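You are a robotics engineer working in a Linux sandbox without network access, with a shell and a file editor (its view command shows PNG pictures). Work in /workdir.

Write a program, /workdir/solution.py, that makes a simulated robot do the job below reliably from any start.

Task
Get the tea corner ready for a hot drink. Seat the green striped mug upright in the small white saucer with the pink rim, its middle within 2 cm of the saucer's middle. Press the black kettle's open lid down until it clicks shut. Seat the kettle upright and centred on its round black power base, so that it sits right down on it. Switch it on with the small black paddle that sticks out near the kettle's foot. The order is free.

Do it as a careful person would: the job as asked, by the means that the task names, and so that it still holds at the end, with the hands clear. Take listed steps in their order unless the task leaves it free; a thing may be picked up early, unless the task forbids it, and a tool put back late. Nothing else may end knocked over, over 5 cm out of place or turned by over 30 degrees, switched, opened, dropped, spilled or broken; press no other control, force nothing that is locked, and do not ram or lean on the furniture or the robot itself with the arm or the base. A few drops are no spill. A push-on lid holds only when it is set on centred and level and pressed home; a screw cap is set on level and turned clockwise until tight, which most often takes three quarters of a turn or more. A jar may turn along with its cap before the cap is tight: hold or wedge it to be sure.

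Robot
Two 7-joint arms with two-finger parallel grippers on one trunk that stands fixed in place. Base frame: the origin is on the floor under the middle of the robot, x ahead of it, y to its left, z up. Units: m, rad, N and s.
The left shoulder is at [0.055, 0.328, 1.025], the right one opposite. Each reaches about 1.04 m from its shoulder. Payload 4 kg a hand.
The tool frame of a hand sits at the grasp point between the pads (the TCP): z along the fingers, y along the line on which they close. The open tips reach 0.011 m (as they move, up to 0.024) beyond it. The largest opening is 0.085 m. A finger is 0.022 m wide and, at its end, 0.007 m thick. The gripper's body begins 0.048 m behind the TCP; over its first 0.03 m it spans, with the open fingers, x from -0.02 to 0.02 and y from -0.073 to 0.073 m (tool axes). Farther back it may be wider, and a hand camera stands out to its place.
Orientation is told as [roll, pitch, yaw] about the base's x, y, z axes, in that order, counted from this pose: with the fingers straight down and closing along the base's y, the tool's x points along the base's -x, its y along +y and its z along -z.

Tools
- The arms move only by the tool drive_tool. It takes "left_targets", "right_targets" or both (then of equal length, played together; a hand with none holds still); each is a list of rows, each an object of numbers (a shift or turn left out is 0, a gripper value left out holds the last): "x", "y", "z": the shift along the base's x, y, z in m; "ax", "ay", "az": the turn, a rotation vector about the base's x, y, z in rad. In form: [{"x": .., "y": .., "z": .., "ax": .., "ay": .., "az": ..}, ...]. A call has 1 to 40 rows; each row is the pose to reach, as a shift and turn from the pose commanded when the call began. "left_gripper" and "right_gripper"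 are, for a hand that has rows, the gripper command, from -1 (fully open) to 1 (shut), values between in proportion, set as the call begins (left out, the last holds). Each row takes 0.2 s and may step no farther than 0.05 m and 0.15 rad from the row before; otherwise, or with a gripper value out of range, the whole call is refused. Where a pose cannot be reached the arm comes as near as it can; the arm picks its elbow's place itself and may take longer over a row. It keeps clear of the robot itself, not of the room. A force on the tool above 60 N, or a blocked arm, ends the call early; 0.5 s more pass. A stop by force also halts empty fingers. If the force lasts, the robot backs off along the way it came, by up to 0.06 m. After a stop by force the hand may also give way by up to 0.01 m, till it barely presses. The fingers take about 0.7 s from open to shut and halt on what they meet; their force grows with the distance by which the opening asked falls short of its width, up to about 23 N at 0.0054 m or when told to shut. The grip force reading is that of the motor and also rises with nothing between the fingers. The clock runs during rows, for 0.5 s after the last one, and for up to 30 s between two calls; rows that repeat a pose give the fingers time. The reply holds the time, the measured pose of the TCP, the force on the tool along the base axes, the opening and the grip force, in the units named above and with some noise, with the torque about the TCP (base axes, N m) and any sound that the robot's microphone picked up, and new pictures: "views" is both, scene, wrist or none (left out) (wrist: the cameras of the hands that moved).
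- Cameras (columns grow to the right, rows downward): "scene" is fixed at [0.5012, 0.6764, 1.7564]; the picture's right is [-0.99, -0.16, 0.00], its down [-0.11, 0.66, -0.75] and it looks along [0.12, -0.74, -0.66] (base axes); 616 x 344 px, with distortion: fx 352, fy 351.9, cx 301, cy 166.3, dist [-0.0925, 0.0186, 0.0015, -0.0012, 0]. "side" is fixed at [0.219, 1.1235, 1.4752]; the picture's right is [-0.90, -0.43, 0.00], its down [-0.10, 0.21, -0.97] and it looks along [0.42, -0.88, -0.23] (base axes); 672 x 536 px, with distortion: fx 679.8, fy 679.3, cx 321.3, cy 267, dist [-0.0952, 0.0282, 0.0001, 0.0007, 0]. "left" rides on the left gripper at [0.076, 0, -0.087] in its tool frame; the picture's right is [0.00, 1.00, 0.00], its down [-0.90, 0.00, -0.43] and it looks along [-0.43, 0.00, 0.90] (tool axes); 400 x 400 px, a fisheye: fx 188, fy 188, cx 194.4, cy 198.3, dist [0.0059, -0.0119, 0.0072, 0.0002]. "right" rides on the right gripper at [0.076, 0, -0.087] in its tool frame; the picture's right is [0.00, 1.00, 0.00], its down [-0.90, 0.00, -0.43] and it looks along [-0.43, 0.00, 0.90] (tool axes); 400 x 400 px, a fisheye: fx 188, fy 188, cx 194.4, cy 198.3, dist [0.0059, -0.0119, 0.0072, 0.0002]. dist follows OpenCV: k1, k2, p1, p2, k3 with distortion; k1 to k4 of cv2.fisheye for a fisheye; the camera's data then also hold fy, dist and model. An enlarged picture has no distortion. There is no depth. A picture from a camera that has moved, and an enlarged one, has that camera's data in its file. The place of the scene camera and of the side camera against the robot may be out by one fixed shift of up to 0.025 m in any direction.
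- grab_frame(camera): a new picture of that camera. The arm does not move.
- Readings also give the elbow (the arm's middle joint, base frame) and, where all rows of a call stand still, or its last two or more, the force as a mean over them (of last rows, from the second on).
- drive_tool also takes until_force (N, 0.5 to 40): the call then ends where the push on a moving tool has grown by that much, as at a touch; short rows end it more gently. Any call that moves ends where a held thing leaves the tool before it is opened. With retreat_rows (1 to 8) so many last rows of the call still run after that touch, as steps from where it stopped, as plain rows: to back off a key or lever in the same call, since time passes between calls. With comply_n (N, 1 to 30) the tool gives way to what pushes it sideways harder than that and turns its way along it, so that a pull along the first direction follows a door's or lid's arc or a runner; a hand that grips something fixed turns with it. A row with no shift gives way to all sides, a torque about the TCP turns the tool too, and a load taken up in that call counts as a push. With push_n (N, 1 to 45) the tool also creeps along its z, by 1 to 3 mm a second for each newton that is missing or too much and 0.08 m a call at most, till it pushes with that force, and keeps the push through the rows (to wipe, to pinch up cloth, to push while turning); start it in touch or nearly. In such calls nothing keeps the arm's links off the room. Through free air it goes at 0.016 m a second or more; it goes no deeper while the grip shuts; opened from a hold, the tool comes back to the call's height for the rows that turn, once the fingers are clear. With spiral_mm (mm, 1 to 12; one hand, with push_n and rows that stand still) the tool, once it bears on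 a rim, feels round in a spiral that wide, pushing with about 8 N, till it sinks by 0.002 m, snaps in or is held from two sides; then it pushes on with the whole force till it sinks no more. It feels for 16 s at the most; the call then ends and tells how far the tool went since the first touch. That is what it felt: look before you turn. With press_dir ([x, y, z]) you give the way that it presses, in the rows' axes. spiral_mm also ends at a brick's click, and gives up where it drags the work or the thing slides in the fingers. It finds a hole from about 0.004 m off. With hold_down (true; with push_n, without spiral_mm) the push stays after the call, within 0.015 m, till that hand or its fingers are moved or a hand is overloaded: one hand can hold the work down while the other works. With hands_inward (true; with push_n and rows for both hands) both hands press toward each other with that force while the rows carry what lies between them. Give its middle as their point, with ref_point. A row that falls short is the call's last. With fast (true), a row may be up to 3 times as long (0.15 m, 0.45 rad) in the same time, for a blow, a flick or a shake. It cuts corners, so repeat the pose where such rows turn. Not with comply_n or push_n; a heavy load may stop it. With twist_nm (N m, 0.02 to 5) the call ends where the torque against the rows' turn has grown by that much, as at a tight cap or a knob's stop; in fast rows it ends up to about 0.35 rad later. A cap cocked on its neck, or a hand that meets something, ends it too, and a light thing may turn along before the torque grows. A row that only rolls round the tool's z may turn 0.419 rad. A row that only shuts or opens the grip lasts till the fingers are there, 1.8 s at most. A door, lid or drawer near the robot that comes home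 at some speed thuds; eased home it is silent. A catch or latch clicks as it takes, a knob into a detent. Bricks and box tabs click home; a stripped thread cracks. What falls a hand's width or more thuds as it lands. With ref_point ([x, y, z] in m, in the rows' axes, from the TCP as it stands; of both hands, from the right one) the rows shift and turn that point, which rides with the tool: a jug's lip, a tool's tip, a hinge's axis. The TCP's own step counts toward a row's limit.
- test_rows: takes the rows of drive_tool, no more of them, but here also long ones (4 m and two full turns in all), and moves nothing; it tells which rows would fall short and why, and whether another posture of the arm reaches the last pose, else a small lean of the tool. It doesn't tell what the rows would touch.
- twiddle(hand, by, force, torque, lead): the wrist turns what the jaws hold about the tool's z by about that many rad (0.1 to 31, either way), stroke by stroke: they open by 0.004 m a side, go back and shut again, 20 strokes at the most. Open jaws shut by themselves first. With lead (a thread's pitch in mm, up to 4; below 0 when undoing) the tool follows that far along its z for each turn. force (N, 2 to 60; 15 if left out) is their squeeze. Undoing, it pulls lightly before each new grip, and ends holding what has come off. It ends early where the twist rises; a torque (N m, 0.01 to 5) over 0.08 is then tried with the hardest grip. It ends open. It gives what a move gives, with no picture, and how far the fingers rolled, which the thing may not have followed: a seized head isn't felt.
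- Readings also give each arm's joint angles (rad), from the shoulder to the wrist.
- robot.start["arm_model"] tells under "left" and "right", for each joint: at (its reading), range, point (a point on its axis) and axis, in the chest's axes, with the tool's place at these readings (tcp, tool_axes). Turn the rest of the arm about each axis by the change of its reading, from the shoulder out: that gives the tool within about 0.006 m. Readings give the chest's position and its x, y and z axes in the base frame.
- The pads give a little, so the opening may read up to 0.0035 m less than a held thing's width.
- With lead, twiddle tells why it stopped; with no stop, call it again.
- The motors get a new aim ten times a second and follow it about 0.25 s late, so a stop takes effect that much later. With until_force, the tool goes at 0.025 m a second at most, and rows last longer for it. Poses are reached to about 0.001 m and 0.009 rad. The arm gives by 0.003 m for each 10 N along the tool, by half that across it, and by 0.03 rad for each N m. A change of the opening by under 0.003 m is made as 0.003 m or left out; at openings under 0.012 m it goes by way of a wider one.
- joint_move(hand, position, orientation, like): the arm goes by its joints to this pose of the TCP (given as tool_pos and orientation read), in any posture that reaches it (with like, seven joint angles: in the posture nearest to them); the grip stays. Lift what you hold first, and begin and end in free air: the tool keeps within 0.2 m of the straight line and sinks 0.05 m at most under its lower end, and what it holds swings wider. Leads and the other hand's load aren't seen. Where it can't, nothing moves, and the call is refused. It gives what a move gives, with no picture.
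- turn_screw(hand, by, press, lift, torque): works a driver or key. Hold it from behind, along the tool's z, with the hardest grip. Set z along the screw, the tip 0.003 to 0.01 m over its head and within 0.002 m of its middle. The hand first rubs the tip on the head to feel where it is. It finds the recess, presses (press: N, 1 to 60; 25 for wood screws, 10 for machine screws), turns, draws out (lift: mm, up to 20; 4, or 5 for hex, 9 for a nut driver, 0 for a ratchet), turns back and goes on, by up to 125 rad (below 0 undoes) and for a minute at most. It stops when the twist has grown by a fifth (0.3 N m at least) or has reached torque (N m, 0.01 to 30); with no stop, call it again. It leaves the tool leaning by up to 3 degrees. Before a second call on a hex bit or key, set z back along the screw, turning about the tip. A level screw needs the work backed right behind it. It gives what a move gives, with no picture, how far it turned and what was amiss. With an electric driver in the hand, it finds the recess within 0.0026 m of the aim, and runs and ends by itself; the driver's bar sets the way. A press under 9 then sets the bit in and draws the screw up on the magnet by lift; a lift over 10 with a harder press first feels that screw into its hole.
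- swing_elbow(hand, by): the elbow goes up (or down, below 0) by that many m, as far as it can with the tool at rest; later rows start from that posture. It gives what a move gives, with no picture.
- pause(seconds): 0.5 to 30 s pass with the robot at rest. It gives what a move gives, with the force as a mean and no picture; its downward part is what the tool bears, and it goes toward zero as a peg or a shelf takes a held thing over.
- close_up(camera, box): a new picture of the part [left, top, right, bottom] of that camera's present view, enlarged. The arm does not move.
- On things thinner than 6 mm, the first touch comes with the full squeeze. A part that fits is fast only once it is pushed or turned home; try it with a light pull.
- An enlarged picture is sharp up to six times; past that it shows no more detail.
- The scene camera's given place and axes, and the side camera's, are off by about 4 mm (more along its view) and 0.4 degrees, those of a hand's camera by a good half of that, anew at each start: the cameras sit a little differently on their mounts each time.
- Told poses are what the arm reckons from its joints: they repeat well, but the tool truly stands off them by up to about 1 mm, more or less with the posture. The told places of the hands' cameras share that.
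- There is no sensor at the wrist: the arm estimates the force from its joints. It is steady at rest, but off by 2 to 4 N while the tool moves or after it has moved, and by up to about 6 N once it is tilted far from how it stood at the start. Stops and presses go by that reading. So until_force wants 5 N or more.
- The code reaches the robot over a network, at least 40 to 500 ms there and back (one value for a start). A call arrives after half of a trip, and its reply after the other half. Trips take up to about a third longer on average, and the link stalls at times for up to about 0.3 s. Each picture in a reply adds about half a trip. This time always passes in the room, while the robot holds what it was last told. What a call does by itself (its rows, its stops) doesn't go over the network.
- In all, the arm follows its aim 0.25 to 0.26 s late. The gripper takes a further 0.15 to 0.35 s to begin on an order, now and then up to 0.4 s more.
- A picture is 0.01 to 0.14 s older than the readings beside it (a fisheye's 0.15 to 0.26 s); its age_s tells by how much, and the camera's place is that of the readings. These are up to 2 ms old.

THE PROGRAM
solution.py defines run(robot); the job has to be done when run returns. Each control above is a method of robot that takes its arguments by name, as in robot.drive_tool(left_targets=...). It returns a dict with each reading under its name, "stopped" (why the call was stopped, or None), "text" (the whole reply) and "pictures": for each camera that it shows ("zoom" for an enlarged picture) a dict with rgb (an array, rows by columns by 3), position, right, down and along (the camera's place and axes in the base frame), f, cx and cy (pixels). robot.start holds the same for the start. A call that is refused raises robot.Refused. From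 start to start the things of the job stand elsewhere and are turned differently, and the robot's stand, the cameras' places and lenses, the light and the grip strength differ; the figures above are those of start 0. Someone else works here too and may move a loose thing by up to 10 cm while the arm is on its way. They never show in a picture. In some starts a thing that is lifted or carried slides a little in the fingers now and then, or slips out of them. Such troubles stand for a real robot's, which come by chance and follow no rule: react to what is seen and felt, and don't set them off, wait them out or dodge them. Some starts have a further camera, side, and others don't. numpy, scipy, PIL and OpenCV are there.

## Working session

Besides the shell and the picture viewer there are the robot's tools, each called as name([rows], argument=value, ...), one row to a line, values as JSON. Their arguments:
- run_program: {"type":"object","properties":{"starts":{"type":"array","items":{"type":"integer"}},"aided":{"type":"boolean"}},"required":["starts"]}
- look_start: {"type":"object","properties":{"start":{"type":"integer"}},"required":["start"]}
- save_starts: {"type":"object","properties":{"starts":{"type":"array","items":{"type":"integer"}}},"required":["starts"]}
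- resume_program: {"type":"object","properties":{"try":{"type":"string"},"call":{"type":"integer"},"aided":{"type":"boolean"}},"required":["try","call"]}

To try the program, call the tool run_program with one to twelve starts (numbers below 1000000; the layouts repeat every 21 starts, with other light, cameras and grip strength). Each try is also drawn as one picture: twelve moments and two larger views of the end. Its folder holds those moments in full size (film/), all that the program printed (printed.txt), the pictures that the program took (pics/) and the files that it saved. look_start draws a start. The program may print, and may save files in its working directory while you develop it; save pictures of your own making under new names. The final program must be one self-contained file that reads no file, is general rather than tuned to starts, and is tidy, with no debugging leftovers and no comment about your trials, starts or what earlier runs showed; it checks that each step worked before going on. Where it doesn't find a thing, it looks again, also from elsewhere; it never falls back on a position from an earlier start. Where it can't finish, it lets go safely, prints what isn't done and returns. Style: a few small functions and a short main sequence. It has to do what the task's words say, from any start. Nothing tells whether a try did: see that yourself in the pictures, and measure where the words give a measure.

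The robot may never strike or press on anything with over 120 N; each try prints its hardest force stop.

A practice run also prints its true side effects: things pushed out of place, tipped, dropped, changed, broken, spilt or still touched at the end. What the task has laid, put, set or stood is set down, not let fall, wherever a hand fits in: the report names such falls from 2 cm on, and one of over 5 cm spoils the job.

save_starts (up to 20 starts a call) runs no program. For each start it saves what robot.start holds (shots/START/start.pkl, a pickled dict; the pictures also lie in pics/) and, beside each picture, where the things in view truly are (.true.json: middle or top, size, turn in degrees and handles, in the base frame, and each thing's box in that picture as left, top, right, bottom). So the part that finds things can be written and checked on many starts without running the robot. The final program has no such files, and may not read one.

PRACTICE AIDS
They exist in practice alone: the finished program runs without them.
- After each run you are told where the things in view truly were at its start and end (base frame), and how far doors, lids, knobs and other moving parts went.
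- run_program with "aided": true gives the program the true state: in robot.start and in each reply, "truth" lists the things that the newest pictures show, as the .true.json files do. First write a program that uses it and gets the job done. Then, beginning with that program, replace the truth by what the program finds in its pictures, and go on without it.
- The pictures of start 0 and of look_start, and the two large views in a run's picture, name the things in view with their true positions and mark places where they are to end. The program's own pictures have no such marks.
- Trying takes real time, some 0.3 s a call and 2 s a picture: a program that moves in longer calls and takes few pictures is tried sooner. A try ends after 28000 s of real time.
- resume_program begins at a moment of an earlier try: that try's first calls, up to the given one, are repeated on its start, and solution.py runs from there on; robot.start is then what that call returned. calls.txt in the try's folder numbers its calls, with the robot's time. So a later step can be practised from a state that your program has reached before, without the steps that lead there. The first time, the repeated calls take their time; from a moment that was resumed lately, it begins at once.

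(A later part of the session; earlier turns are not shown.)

```bash
cd /workdir && cat p_hand.py && cat p_job.py
```

```text
# ---------------------------------------------------------------- moving

TOOL_DOWN = np.diag([-1.0, 1.0, -1.0])
FINGERTIP = np.array([-0.011, 0, 0.024])
WIDE = 0.085
CLEAR_HEIGHT = COUNTER + 0.30


def backed(pose, distance):
    return Pose(pose.pos - distance * pose.rot[:, 2], pose.rot)


def raised(pose, distance):
    return Pose(pose.pos + distance * UP, pose.rot)


def tip_at(point, rot):
    return Pose(point - rot @ FINGERTIP, rot)


class Hand:
    def __init__(self, robot, side):
        self.robot, self.side = robot, side
        self.read(robot.start)
        model = robot.start["arm_model"][side]
        self.points = np.array(model["point"]) + robot.start["chest position"]
        self.axes, self.limits = np.array(model["axis"]), np.array(model["range"])
        self.start_joints, self.start_pose, self.shoulder = np.array(model["at"]), self.pose, self.points[1]
        self.lens = robot.start["pictures"][side]
        eye, axes = camera_pose(self.lens)
        self.mount = Pose((eye - self.pose.pos) @ self.pose.rot, self.pose.rot.T @ axes)
        self.lens_offset = lens_offset(self.lens, self.pose)
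        outward = np.sign(self.shoulder[1])
        self.home = Pose(np.array([0.42, 0.45 * outward, COUNTER + 0.32]), facing(rad(-30) * outward, rad(35)))
        self.holding = False

    def read(self, reply):
        rot = Rotation.from_euler("xyz", reply[f"{self.side}_orientation"]).as_matrix() @ TOOL_DOWN
        self.pose = Pose(np.array(reply[f"{self.side}_tool_pos"]), rot)
        self.gap, self.push = reply[f"{self.side}_finger_gap"], reply[f"{self.side}_ft_force"][2]
        self.stopped, self.clicks = reply.get("stopped"), reply.get("text", "").count("click")

    def look(self, shape, pose, cover):
        """A view from the hand, enlarged around the shape at the pose if that is in sight and not close by."""
        if pose:
            ray = (pose.pos + shape.middle * UP - place(self.pose, self.mount.pos)) @ self.pose.rot @ self.mount.rot
            distance, middle = np.linalg.norm(ray), np.array(project(self.lens, ray))
            if distance > 2 * shape.size and ray[2] > 0.55 * distance:
                half = self.lens["f"] * shape.size / distance
                box = np.r_[middle - half, middle + half].clip(0, len(self.lens["rgb"])).astype(int).tolist()
                return View(self.robot.close_up(camera=self.side, box=box)["pictures"]["zoom"], self, cover)
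        return View(self.robot.grab_frame(camera=self.side)["pictures"][self.side], self, cover)

    def posture(self, pose, bend=1):
        """Joint angles for the pose, elbow up and wrist bent down (1) or up (-1), and the strain in them."""
        def errors(joints):
            pos, rot = self.start_pose
            for point, swing in zip(self.points[::-1], turn(self.axes * (joints - self.start_joints)[:, None])[::-1]):
                pos, rot = point + swing @ (pos - point), swing @ rot
            return np.r_[100 * (pos - pose.pos), 20 * turn_between(rot, pose.rot),
                         [0.3, 0, 1, 0.7, 0.3, 0.4, 0.2] * (joints - easy)]

        easy = np.array([0, 0.4, 0, 1.6, 0, 0.6 * bend, 0])
        low, high = self.limits.T + [[0.2], [-0.2]]
        (low if bend > 0 else high)[5] = 0
        seeds = (easy + [0, 0, 0, 0, roll, 0.4 * bend, 0] for roll in (-1.2, 1.2))
        found = min((least_squares(errors, seed, bounds=(low, high)) for seed in seeds), key=lambda found: found.cost)
        return found.x, found.cost

    def above(self, pose):
        """The pose lifted clear of everything on the counter, and drawn in a little."""
        rise = max(0, CLEAR_HEIGHT - pose.pos[2])
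        return Pose(pose.pos + rise * (UP + 0.4 * level(heading(self.shoulder - pose.pos))), pose.rot)

    def strain(self, pose, bend=1):
        return max(self.posture(p, bend)[1] for p in (pose, self.above(backed(pose, 0.1))))

    def drive(self, rows, gap=None, **options):
        """Rows of shift and turn from the pose commanded last; gap is the opening to take."""
        if gap is not None:
            options[f"{self.side}_gripper"] = float(np.clip(1 - 2 * gap / WIDE, -1, 1))
        options[f"{self.side}_targets"] = [dict(zip(("x", "y", "z", "ax", "ay", "az"), map(float, row))) for row in rows]
        self.read(self.robot.drive_tool(**options))

    def move(self, *poses, step=0.035, spin=0.1, **options):
        """Go in straight lines through the poses."""
        rows, last = [], self.pose
        for pose in poses:
            shift, swing = pose.pos - last.pos, turn_between(last.rot, pose.rot)
            count = int(max(np.linalg.norm(shift) / step, np.linalg.norm(swing) / spin)) + 1
            rows += [Pose(last.pos + t * shift, turn(t * swing) @ last.rot) for t in np.arange(1, count + 1) / count]
            last = pose
        for first in range(0, len(rows), 40):
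            self.drive([np.r_[row.pos - self.pose.pos, turn_between(self.pose.rot, row.rot)]
                        for row in rows[first:first + 40]], **options)
            if self.stopped:
                break

    def reach(self, *poses, **options):
        """Move, and make sure that the hand got there."""
        self.move(*poses, **options)
        if self.stopped or np.linalg.norm(self.pose.pos - poses[-1].pos) > 0.012:
            raise Trouble(f"the {self.side} hand was held up ({self.stopped or 'out of reach'})")

    def travel(self, pose, bend=1, gap=None):
        """Go to the pose by way of the free air above the counter."""
        if self.pose.pos[2] < CLEAR_HEIGHT - 0.01:
            self.move(self.above(self.pose))
        high = self.above(pose)
        orientation = Rotation.from_matrix(high.rot @ TOOL_DOWN).as_euler("xyz")
        try:
            self.read(self.robot.joint_move(hand=self.side, position=high.pos.tolist(), orientation=orientation.tolist(),
                                            like=self.posture(high, bend)[0].tolist()))
        except self.robot.Refused:
            self.move(high)
        self.reach(pose, gap=gap)

    def go_home(self):
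        if np.linalg.norm(self.pose.pos - self.home.pos) > 0.01:
            self.travel(self.home, gap=WIDE)

    def grasp(self, narrowest, widest):
        self.drive([[0]] * 7, gap=0)
        self.holding = True
        if not narrowest < self.gap < widest:
            raise Trouble(f"the {self.side} hand did not get a proper hold")

    def let_go(self):
        """Open a little and draw the fingers back."""
        self.drive([[0]] * 6, gap=self.gap + 0.024)
        self.holding = False
        self.move(backed(self.pose, 0.11), step=0.02)

    def press(self, depth, most):
        """Press down bit by bit till it clicks, and come up again. Tells whether it clicked just once."""
        start, free, clicks, sunk = self.pose, self.push, 0, 0
        while not clicks and self.push - free < most and start.pos[2] - self.pose.pos[2] < depth and sunk < 0.08:
            self.drive([[0, 0, -0.003], [0, 0, -0.006]])
            clicks, sunk = self.clicks, sunk + 0.006
        self.drive([[0, 0, z] for z in np.linspace(-0.002, sunk + 0.01, 7)])
        return clicks + self.clicks == 1



# ---------------------------------------------------------------- keeping track of the things

class Thing:
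    """A thing's shape, where it is thought to be, and the seat that it belongs on."""

    def __init__(self, shape, seat=None, seat_height=0.0):
        self.shape, self.seat, self.seat_height = shape, seat, seat_height
        self.pose = self.guest = None
        if seat:
            seat.guest = self

    def footing(self, pose):
        """The place under the pose where the thing would stand: on the counter or on its seat."""
        seated = self.seat and self.seat.pose and apart(pose, self.seat.pose) < 0.06
        return np.r_[pose.pos[:2], COUNTER + (self.seat_height if seated else 0)]


class Corner:
    """The two hands and the four things."""

    def __init__(self, robot):
        self.left, self.right = self.hands = Hand(robot, "left"), Hand(robot, "right")
        self.base, self.saucer = Thing(BASE), Thing(SAUCER)
        self.kettle, self.mug = Thing(OPEN_KETTLE, self.base, SEAT_HEIGHT), Thing(MUG, self.saucer, 0.007)

    def look(self, thing, pose=None):
        """Both hands' views, enlarged around the pose if there is one, without what may cover the thing."""
        cover = (thing.guest.shape, thing.guest.pose) if thing.guest and thing.guest.pose else None
        return [hand.look(thing.shape, pose, cover) for hand in self.hands]

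    def spot(self, thing, anywhere=False):
        """Look for the thing near its last place, or anywhere on the counter. Tells whether it was seen."""
        near, reach = ([0.7, 0, COUNTER], (0.25, 0.62)) if anywhere else (thing.footing(thing.pose), (0.12, 0.12))
        guesses, best = [locate(thing.shape, self.look(thing), np.array(near), reach)], CLEARLY_SEEN
        if thing.pose and apart(thing.pose, guesses[0]) > 0.02:
            guesses.append(thing.pose)
        for guess in guesses:
            views = self.look(thing, guess)
            pose = locate(thing.shape, views, thing.footing(guess), (0.03, 0.03), count=2000)
            quality = match(thing.shape, views, pose)
            if quality > best:
                thing.pose, best = pose, quality
        return best > CLEARLY_SEEN

    def find(self, thing):
        """Search the whole counter for the thing, from one lookout after another."""
        if self.spot(thing, anywhere=True):
            return
        for hand, y in ((self.left, 0.18), (self.right, -0.18), (self.left, 0.42), (self.right, -0.42)):
            hand.travel(Pose(np.array([0.5, y, COUNTER + 0.36]), facing(0, rad(42))))
            seen = self.spot(thing, anywhere=True)
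            hand.go_home()
            if seen:
                return
        raise Trouble(f"the {thing.shape.name} can't be found")

    def approach(self, thing, plan, gap, bend=1):
        """Bring a hand before the thing, planning anew whenever that turns out to stand otherwise."""
        for _ in range(4):
            planned, (hand, work) = thing.pose, plan()
            for other in self.hands:
                if other is not hand:
                    other.go_home()
            hand.travel(backed(work, 0.1), bend, gap)
            if not self.spot(thing):
                raise Trouble(f"the {thing.shape.name} is out of sight")
            if apart(planned, thing.pose) < 0.02 and abs(wrap(yaw(planned) - yaw(thing.pose))) < rad(15):
                return hand, work.rot
        raise Trouble(f"the {thing.shape.name} does not stay in its place")

    def check_seated(self, thing, tolerance):
        """Look whether the thing stands upright in the middle of its seat."""
        if not (self.spot(thing) and self.spot(thing.seat) and apart(thing.pose, thing.seat.pose) < tolerance):
            raise Trouble(f"the {thing.shape.name} does not stand in the middle of the {thing.seat.shape.name}")

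    def clear_hands(self):
        """Set down what is held, and take both hands home."""
        for hand in self.hands:
            if hand.holding:
                if hand.gap > 0.012:
                    hand.move(raised(hand.pose, -0.06), step=0.003, until_force=7)
                hand.let_go()
            elif hand.pose.pos[2] < COUNTER + 0.17:
                hand.move(backed(hand.pose, 0.1), step=0.02)
        for hand in self.hands:
            hand.go_home()


def easiest_way(hands, point, azimuth, leeway, tilt):
    """The hand and pose that reach a point with little strain, pointing within leeway of the azimuth."""
    ways = [(hand, off, Pose(point, facing(azimuth + off, tilt)))
            for hand in hands for off in np.linspace(-leeway, leeway, 7)]
    hand, _, pose = min(ways, key=lambda way: way[0].strain(way[2]) + 0.3 * (way[1] / leeway) ** 2)
    return hand, pose


def carry(hand, thing, goal):
    """Bring the held thing to the goal."""
    start, swing = thing.pose, turn_between(thing.pose.rot, goal.rot)
    hand.reach(*(Pose(start.pos + t * (goal.pos - start.pos) + turn(t * swing) @ (hand.pose.pos - start.pos),
                      turn(t * swing) @ hand.pose.rot) for t in np.linspace(0.2, 1, 5)), step=0.016, spin=0.05)
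    thing.pose = goal


def hovering(pose, height, angle):
    """Upright at a height over the counter, above the pose, and turned to the angle."""
    return Pose(np.r_[pose.pos[:2], COUNTER + height], turn(UP * angle))


def short_of(start, goal, distance):
    """The pose on the way from start to goal that has so far still to go."""
    share = max(0, 1 - distance / (apart(start, goal) + 1e-6))
    rot = turn(UP * share * wrap(yaw(goal) - yaw(start)) + UP * yaw(start))
    return Pose(np.r_[(start.pos + share * (goal.pos - start.pos))[:2], goal.pos[2]], rot)


# ---------------------------------------------------------------- the kettle's handle
# The fingers come from the side, rolled so that one wedges the handle from within, a little higher,
# and the other from without: the full kettle then can't swing forward between them.

WEDGE = rad(33)


def handle_grip(kettle, side, skew):
    rot = facing(yaw(kettle) - side * (np.pi / 2 + skew), rad(12)) @ turn([0, 0, -side * WEDGE])
    return Pose(place(kettle, GRIP), rot)


def plan_handle(hand, kettle, base):
    """The grip, and the way the kettle is to face on the base, so that both are easy and the paddle is near."""
    def ways():
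        for side, goal_yaws in ((1, (160, 145)), (-1, (230, 245))):
            for skew in rad([0, 15, 30]):
                grip = handle_grip(kettle, side, skew)
                for rank, goal_yaw in enumerate(rad(goal_yaws)):
                    there = handle_grip(Pose(base.pos, turn(UP * goal_yaw)), side, skew)
                    yield max(hand.strain(grip, -1), hand.strain(there, -1)) + 12 * skew + rank, grip, goal_yaw

    return min(ways(), key=lambda way: way[0])[1:]


def see_held_kettle(corner, hand):
    """Look how the kettle hangs in the hand. The opening of the fingers tells how it is tipped between them."""
    kettle = corner.kettle
    wedge = np.arccos(min(1, 0.0222 / np.hypot(hand.gap, 0.0262))) - np.arctan2(0.0262, hand.gap)
    rot = kettle.pose.rot @ turn([0, np.arcsin(abs(kettle.pose.rot[:, 2] @ hand.pose.rot[:, 1])) - wedge, 0])
    views = corner.look(kettle, kettle.pose)
    kettle.pose = fit(KETTLE, views, Pose(hand.pose.pos - rot @ GRIP, rot), [0.005, 0.006, 0.035, 0.03, 0.01, 0.2], GRIP)
    if match(KETTLE, views, kettle.pose) < CLEARLY_SEEN:
        raise Trouble("the kettle is not seen in the hand")


def see_held_mug(mug, hand):
    """Look into the mug from the hand that holds it."""
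    views = [hand.look(HELD_MUG, None, None)]
    mug.pose = fit(HELD_MUG, views, mug.pose, [0.01, 0.01, 0.025, 0.15, 0.15, 0], 0.094 * UP)


# ---------------------------------------------------------------- the steps

def shut_lid(corner):
    """Press the kettle's lid shut"""
    kettle = corner.kettle
    corner.find(kettle)

    def behind_lid():
        return easiest_way(corner.hands, place(kettle.pose, [0.12, 0, 0.26]), yaw(kettle.pose) + np.pi, rad(50), rad(45))

    hand, rot = corner.approach(kettle, behind_lid, gap=0)
    sweep = [on_lid(KNOB + 0.025 * UP, LID_OPEN)] + [on_lid(KNOB, angle) for angle in rad([82, 65, 45, 25, 12, 5])]
    hand.reach(tip_at(place(kettle.pose, sweep[0]), rot), step=0.02)
    kettle.shape = KETTLE
    hand.move(*(tip_at(place(kettle.pose, point), rot) for point in sweep[1:]), step=0.008, until_force=15)
    clicked = hand.clicks or hand.press(depth=0.035, most=46)
    hand.move(backed(raised(hand.pose, 0.03), 0.06))
    if not clicked:
        raise Trouble("the lid did not click")


def seat_kettle(corner):
    """Seat the kettle on its base"""
    kettle, base, hand = corner.kettle, corner.base, corner.right
    corner.find(kettle)
    corner.find(base)
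    corner.approach(kettle, lambda: (hand, plan_handle(hand, kettle.pose, base.pose)[0]), gap=0.078, bend=-1)
    grip, goal_yaw = plan_handle(hand, kettle.pose, base.pose)
    hand.reach(backed(grip, 0.05), grip, step=0.008, until_force=10)
    empty = hand.push
    hand.grasp(0.024, 0.05)
    carry(hand, kettle, hovering(kettle.pose, 0.045, yaw(kettle.pose)))
    if empty - hand.push < 4:
        raise Trouble("the kettle did not come up")
    for to_go in (0.19, 0):
        see_held_kettle(corner, hand)
        carry(hand, kettle, short_of(kettle.pose, hovering(base.pose, 0.045, goal_yaw), to_go))
    corner.left.travel(Pose(base.pose.pos + 0.3 * level(rad(110)) + 0.22 * UP, facing(rad(-70), rad(18))))
    for _ in range(5):
        see_held_kettle(corner, hand)
        if not corner.spot(base):
            carry(hand, kettle, hovering(kettle.pose, 0.12, goal_yaw))
            continue
        low = apart(kettle.pose, base.pose) < 0.02 and lean(kettle.pose) < rad(6)
        there = apart(kettle.pose, base.pose) < 0.004 and kettle.pose.pos[2] < COUNTER + 0.036
        carry(hand, kettle, hovering(base.pose, 0.029 if low else 0.045, goal_yaw))
        if there:
            break
    hand.move(raised(hand.pose, -0.03), step=0.002, until_force=10)
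    hand.let_go()
    corner.check_seated(kettle, 0.008)


def seat_mug(corner):
    """Seat the mug in the saucer"""
    mug, saucer, hand = corner.mug, corner.saucer, corner.left
    corner.find(mug)
    corner.find(saucer)
    waist = 0.068 * UP

    def over_handle():
        azimuth = yaw(mug.pose) + (np.pi if abs(yaw(mug.pose)) > np.pi / 2 else 0)
        return easiest_way([hand], place(mug.pose, waist), azimuth, rad(40), rad(50))

    _, rot = corner.approach(mug, over_handle, gap=WIDE)
    grip = Pose(place(mug.pose, waist), rot)
    hand.reach(backed(grip, 0.06), grip, step=0.008, until_force=8)
    hand.grasp(0.066, 0.083)
    carry(hand, mug, hovering(mug.pose, 0.04, yaw(mug.pose)))
    goal_yaw = yaw(mug.pose) + rad(-35) - heading(rot[:, 2])
    for _ in range(3):
        see_held_mug(mug, hand)
        carry(hand, mug, hovering(short_of(mug.pose, saucer.pose, 0.15), 0.04, goal_yaw))
        if not corner.spot(saucer):
            raise Trouble("the saucer is out of sight")
        aim = hovering(saucer.pose, 0.04, goal_yaw)
        for _ in range(2):
            see_held_mug(mug, hand)
            carry(hand, mug, aim)
        if not corner.spot(saucer) or apart(aim, saucer.pose) < 0.015:
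            break
    hand.move(raised(hand.pose, -0.045), step=0.003, until_force=6)
    hand.let_go()
    corner.check_seated(mug, 0.012)


def switch_on(corner):
    """Switch the kettle on"""
    kettle = corner.kettle
    over_pad = PADDLE @ [0.109, 0, 0.036]

    def before_paddle():
        inward = heading(kettle.pose.rot @ -over_pad)
        hand, pose = easiest_way(corner.hands, place(kettle.pose, over_pad), inward, rad(45), rad(50))
        return hand, tip_at(*pose)

    hand, rot = corner.approach(kettle, before_paddle, gap=0)
    hand.reach(tip_at(place(kettle.pose, over_pad), rot), step=0.015)
    if not hand.press(depth=0.03, most=22):
        raise Trouble("the paddle did not stay down")


def attempt(step, corner, tries=3):
    """Try a step till it has worked, and leave the hands empty and at home."""
    for _ in range(tries):
        try:
            corner.clear_hands()
            step(corner)
            return True
        except Trouble as trouble:
            print(f"{step.__doc__}: {trouble}.")
    return False


def run(robot):
    corner = Corner(robot)
    undone = [step.__doc__ for step in (shut_lid, seat_kettle, seat_mug, switch_on) if not attempt(step, corner)]
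    corner.clear_hands()
    print("Not done: " + "; ".join(undone) + "." if undone else "The tea corner is ready.")
```

```bash
cd /workdir && cat p_debug.py && cat e2.py && cat lg.sh && ls && ls runs
```

```text
# ======================= development logging only
import pickle, builtins, traceback, time
_OUT=open('log.txt','w'); _LOG=[]; _T={}; _now=[0]; _last={}
np.set_printoptions(suppress=True,linewidth=200)
def _p(*a): builtins.print('%.0f'%_now[0],*a,file=_OUT,flush=True)
def print(*a): _p('PRINT',*a); builtins.print(*a)
def _truth(name):
    T=_T
    try:
        if name=='kettle':
            k=T['kettle']; A=[[.029,0,.1025],[.116,0,.119]]; B=[k['centre'],k['handles'][0]]
            if k['tilt']<1:
                R=turn(UP*rad(k['yaw'])); return Pose(np.array(k['centre'])-R@A[0]+.0005*UP,R)
            A=np.array(A+[[.0592,0,.209],[.0339,-.0591,.022]]); B=np.array(B+[T['kettle lid']['pivot'],T['kettle switch']['pivot']])
            R=Rotation.align_vectors(B-B.mean(0),A-A.mean(0))[0].as_matrix(); return Pose(B.mean(0)-R@A.mean(0),R)
        if name=='power base': return Pose(np.r_[T['kettle base_top']['top'][:2],COUNTER],np.eye(3))
        if name=='mug':
            m=T['green mug']; a=rad(m['yaw']); return Pose(np.array(m['centre'])-.0205*level(a)-.048*UP,turn(UP*a))
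        if name=='saucer': return Pose(np.r_[T['rose saucer']['centre'][:2],COUNTER],np.eye(3))
    except KeyError: return None
def _err(shape,pose,views):
    t=_truth(shape.name); s='%s %s yaw %.0f lean %.1f m %s'%(shape.name,pose.pos.round(3),np.degrees(yaw(pose)),np.degrees(lean(pose)),' '.join('%.2f%s'%(_match(shape,[v],pose),'' if 'dist' in v.picture else 'z') for v in views))
    if t is None: return s
    s+=' ERR %s'%((pose.pos-t.pos)*1000).round(0)
    s+=(' %s'%np.degrees(turn_between(t.rot,pose.rot)).round(0) if shape.name in('kettle','mug') else '')
    return s+(' tilt %.0f'%_T['green mug']['tilt'] if shape.name=='mug' else '')
def _steps(): return '/'.join(f.name for f in traceback.extract_stack() if f.name in('shut_lid','seat_kettle','seat_mug','switch_on','check_seated','approach','find','spot','see_held_kettle','see_held_mug','check_all'))
class _Robot:
    def __init__(s,r): s._r=r; s.start=r.start; s.Refused=r.Refused; s.n=0
    def __getattr__(s,name):
        def call(**kw):
            try: r=getattr(s._r,name)(**kw)
            except s._r.Refused as e: _p('REFUSED',name,kw if name=='close_up' else '',str(e)[:300]); raise
            s.n+=1; _now[0]=r.get('t',_now[0]); _last['n']=s.n
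            if r.get('truth'): _T.update({t['name']+('_top' if 'top' in t else ''):t for t in r['truth']})
            if name in('drive_tool','joint_move'):
                side=kw.get('hand') or ('left' if 'left_targets' in kw else 'right')
                other=[l[:170] for l in r['text'].split('\n') if l and not l.startswith(('left_','right_','chest','t:','right joints','left joints'))]
                fr=[f.name for f in traceback.extract_stack() if f.name not in('call','drive','move','reach','<lambda>')][-1]
                _p('#%d'%s.n,side[0],name[0],fr,np.round(r[side+'_tool_pos'],3),'F',np.round(r[side+'_ft_force'],0),'gap %.4f'%r[side+'_finger_gap'],'q',np.round(r[side+'_joint angles'],1),other or '')
            return r
        return call
_match=match
def _wrap():
    global locate,fit,attempt
    lo,f0,at,lk,cs=locate,fit,attempt,Corner.look,Corner.check_seated
    def look(s,thing,pose=None):
        views=lk(s,thing,pose); g=thing.guest
        _LOG.append(dict(tag=_steps(),name=thing.shape.name,open=thing.shape is OPEN_KETTLE,at=pose and tuple(pose),pics=[v.picture for v in views],hands=[(tuple(h.pose),h.gap) for h in s.hands],
                         cover=tuple(g.pose) if g and g.pose else None,offsets=_last['off'],truth=dict(_T),n=_last['n'],t=_now[0]))
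        return views
    hl=Hand.look
    def hlook(h,shape,pose,cover):
        v=hl(h,shape,pose,cover)
        if shape is HELD_MUG: _LOG.append(dict(tag=_steps(),name='mug',open=False,at=None,pics=[v.picture],hands=[(tuple(h.pose),h.gap)],cover=None,offsets=_last['off'],truth=dict(_T),n=_last['n'],t=_now[0]))
        return v
    Hand.look=hlook
    def locate(shape,views,near,reach,**k):
        p=lo(shape,views,near,reach,**k); _p('  V',_steps().split('/',1)[-1],'wide' if reach[0]>.1 else 'near','#%d'%_last['n'],_err(shape,p,views)); return p
    def fit(shape,views,guess,spread,*a,**k):
        p=f0(shape,views,guess,spread,*a,**k)
        if spread[2]>0: _p('  V held','#%d'%_last['n'],_err(shape,p,views))
        return p
    def check_seated(c,thing,*a):
        try: cs(c,thing,*a)
        finally:
            t,u=_truth(thing.shape.name),_truth(thing.seat.shape.name)
            _p('  SEATED',thing.shape.name,'off %.1f'%(1000*apart(thing.pose,thing.seat.pose)),'TRUE off %.1f z %.1f lean %.1f'%(1000*apart(t,u),1000*(t.pos[2]-COUNTER),np.degrees(lean(t))) if t and u else '')
    def attempt(step,*a,**k):
        _p('STEP',step.__name__); return at(step,*a,**k)
    ci=Corner.__init__
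    def init(c,robot):
        ci(c,robot); _last['off']={h.side:h.lens_offset for h in c.hands}; _p('OFFSETS',[(h.lens_offset*1000).round(1) for h in c.hands])
    Corner.look,Corner.check_seated,Corner.__init__=look,check_seated,init
_wrap(); _run=run
def run(robot):
    if robot.start.get('truth'): _T.update({t['name']+('_top' if 'top' in t else ''):t for t in robot.start['truth']})
    try: _run(_Robot(robot))
    finally: pickle.dump(_LOG,open('log.pkl','wb'))
import pickle,glob,sys,time,types,numpy as np,cv2
from dev import proj,bgr,sheet,draw
exec(open('/workdir/p_head.py').read()+open('/workdir/p_vision.py').read())
np.set_printoptions(suppress=True,linewidth=200)
def t_kettle(T):
    k=T['kettle']
    A=[[.029,0,.1025],[.116,0,.119]]; B=[k['centre'],k['handles'][0]]
    if k['tilt']<1:
        R=turn(UP*rad(k['yaw'])); return Pose(np.array(k['centre'])-R@A[0]+.0005*UP,R)
    A=np.array(A+[[.0592,0,.209],[.0339,-.0591,.022]]); B=np.array(B+[T['kettle lid']['pivot'],T['kettle switch']['pivot']])
    R=Rotation.align_vectors(B-B.mean(0),A-A.mean(0))[0].as_matrix()
    return Pose(B.mean(0)-R@A.mean(0),R)
def t_base(T): return Pose(np.r_[T['kettle base_top']['top'][:2],COUNTER],np.eye(3))
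def t_mug(T):
    m=T['green mug']; a=rad(m['yaw']); return Pose(np.array(m['centre'])-.0205*level(a)-.048*UP,turn(UP*a))
def t_saucer(T): return Pose(np.r_[T['rose saucer']['centre'][:2],COUNTER],np.eye(3))
TR={'kettle':t_kettle,'power base':t_base,'mug':t_mug,'saucer':t_saucer}
def shape_of(e): return {'kettle':OPEN_KETTLE if e['open'] else KETTLE,'power base':BASE,'mug':MUG,'saucer':SAUCER}[e['name']]
def entries(pat,sel=lambda e:True):
    for f in sorted(sum((glob.glob(f'/workdir/runs/{p}/log.pkl') for p in pat.split(',')),[])):
        for e in pickle.load(open(f,'rb')):
            e['run']=f.split('/')[-2]
            if 'hands' in e and sel(e): yield e
def views_of(e,true_cover=False):
    cover=None
    if e['cover']:
        sh={'power base':KETTLE,'saucer':MUG}[e['name']]; cover=(sh,TR[sh.name](e['truth']) if true_cover else Pose(*e['cover']))
    sides=('left','right') if len(e['pics'])==2 else ('left',)
    return [View(p,types.SimpleNamespace(pose=Pose(*h[0]),gap=h[1],lens_offset=offset_of(e,sd)),cover) for p,h,sd in zip(e['pics'],e['hands'],sides)]
_OFF={}
def offset_of(e,side):
    if 'offsets' in e: return e['offsets'][side]
    k=(int(e['run'].split('start')[1]),side)
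    if k not in _OFF:
        s=pickle.load(open('/workdir/shots/%d/start.pkl'%k[0],'rb'))
        _OFF[k]=lens_offset(s['pictures'][side],Pose(np.array(s[side+'_tool_pos']),Rotation.from_euler('xyz',s[side+'_orientation']).as_matrix()@np.diag([-1.,1,-1])))
    return _OFF[k]
def truth(e): return TR[e['name']](e['truth'])
def overlay(v,shape,pose,size=None,scale=2,im=None,col=(0,255,255),g=.7):
    p=v.picture
    if im is None:
        im=bgr(p,g,scale); m=cv2.resize(np.isnan(v.cues['dark']).astype('uint8'),None,fx=scale,fy=scale,interpolation=0)>0
        im[m]=im[m]*.7+np.array([70,0,0])
    eyes=((v.eye-pose.pos)@pose.rot)[None]; rows=shape.edges
    if shape.cone: rows=np.r_[cone_edges(eyes,*shape.cone)[0],rows]
    n=np.cross(rows[:,3:6],rows[:,:3]-eyes); n/=np.linalg.norm(n,axis=1,keepdims=True)
    X=(rows[:,:3]+rows[:,9:10]*n)@pose.rot.T+pose.pos
    uv=proj(p,X)*scale+(scale-1)/2
    for u in uv: cv2.circle(im,tuple(np.clip(u*16,-1e6,1e6).astype(int).tolist()),18,col,-1,cv2.LINE_AA,4)
    if size is None: return im
    c=(uv.min(0)+uv.max(0))/2; h=int(np.clip((uv.max(0)-uv.min(0)).max()*1.25,60,400*scale))
    return cv2.resize(cv2.getRectSubPix(im,(h,h),tuple(map(float,np.clip(c,0,np.array(im.shape[1::-1])-1)))),(size,size),interpolation=cv2.INTER_AREA)
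def tiles(es,size=500,n=3,which=(0,1),path='v/a.png'):
    ims=[]
    for e in es:
        for i,v in enumerate(views_of(e)):
            if i in which:
                im=overlay(v,shape_of(e),truth(e),size,2,col=(0,0,255)); cv2.putText(im,'%s #%d %s'%(e['run'],e['n'],'lr'[i]),(2,14),0,.5,(255,0,0),1); ims.append(im)
    sheet(ims,n,path)
# usage: lg.sh run from to
awk -v a=$2 -v b=$3 '$1>=a && $1<=b' runs/$1/log.txt | sed 's/check_seated\///g; s/the commanded pose.*//; s/the force on the tool changed by as much as was asked/FORCE/' | cut -c1-220
aid1.py
aid2.py
dev.py
e2.py
ev.py
final.py
kl.py
lg.sh
mk.sh
mot0.py
old1
old2
p_debug.py
p_hand.py
p_head.py
p_job.py
p_vision.py
pics
runs
sh2.py
shots
show.py
solution.py
start0
t1.py
t10.py
t11.py
t12.py
t13.py
t14.py
t15.py
t16.py
t17.py
t18.py
t19.py
t2.py
t20.py
t21.py
t22.py
t23.py
t24.py
t25.py
t3.py
t4.py
t5.py
t6.py
t7.py
t8.py
t9.py
tab.py
tab.txt
v
003_start0
003_start13
003_start3
004_start0
005_start0
006_start0
007_start13
007_start15
007_start16
007_start2
007_start5
007_start9
008_start1
008_start16
008_start17
008_start18
008_start20
008_start7
009_start17
010_start17
010_start3
011_start17
012_start17
013_start21
013_start38
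014_start23
014_start25
014_start26
014_start29
014_start33
014_start40
015_start23
```

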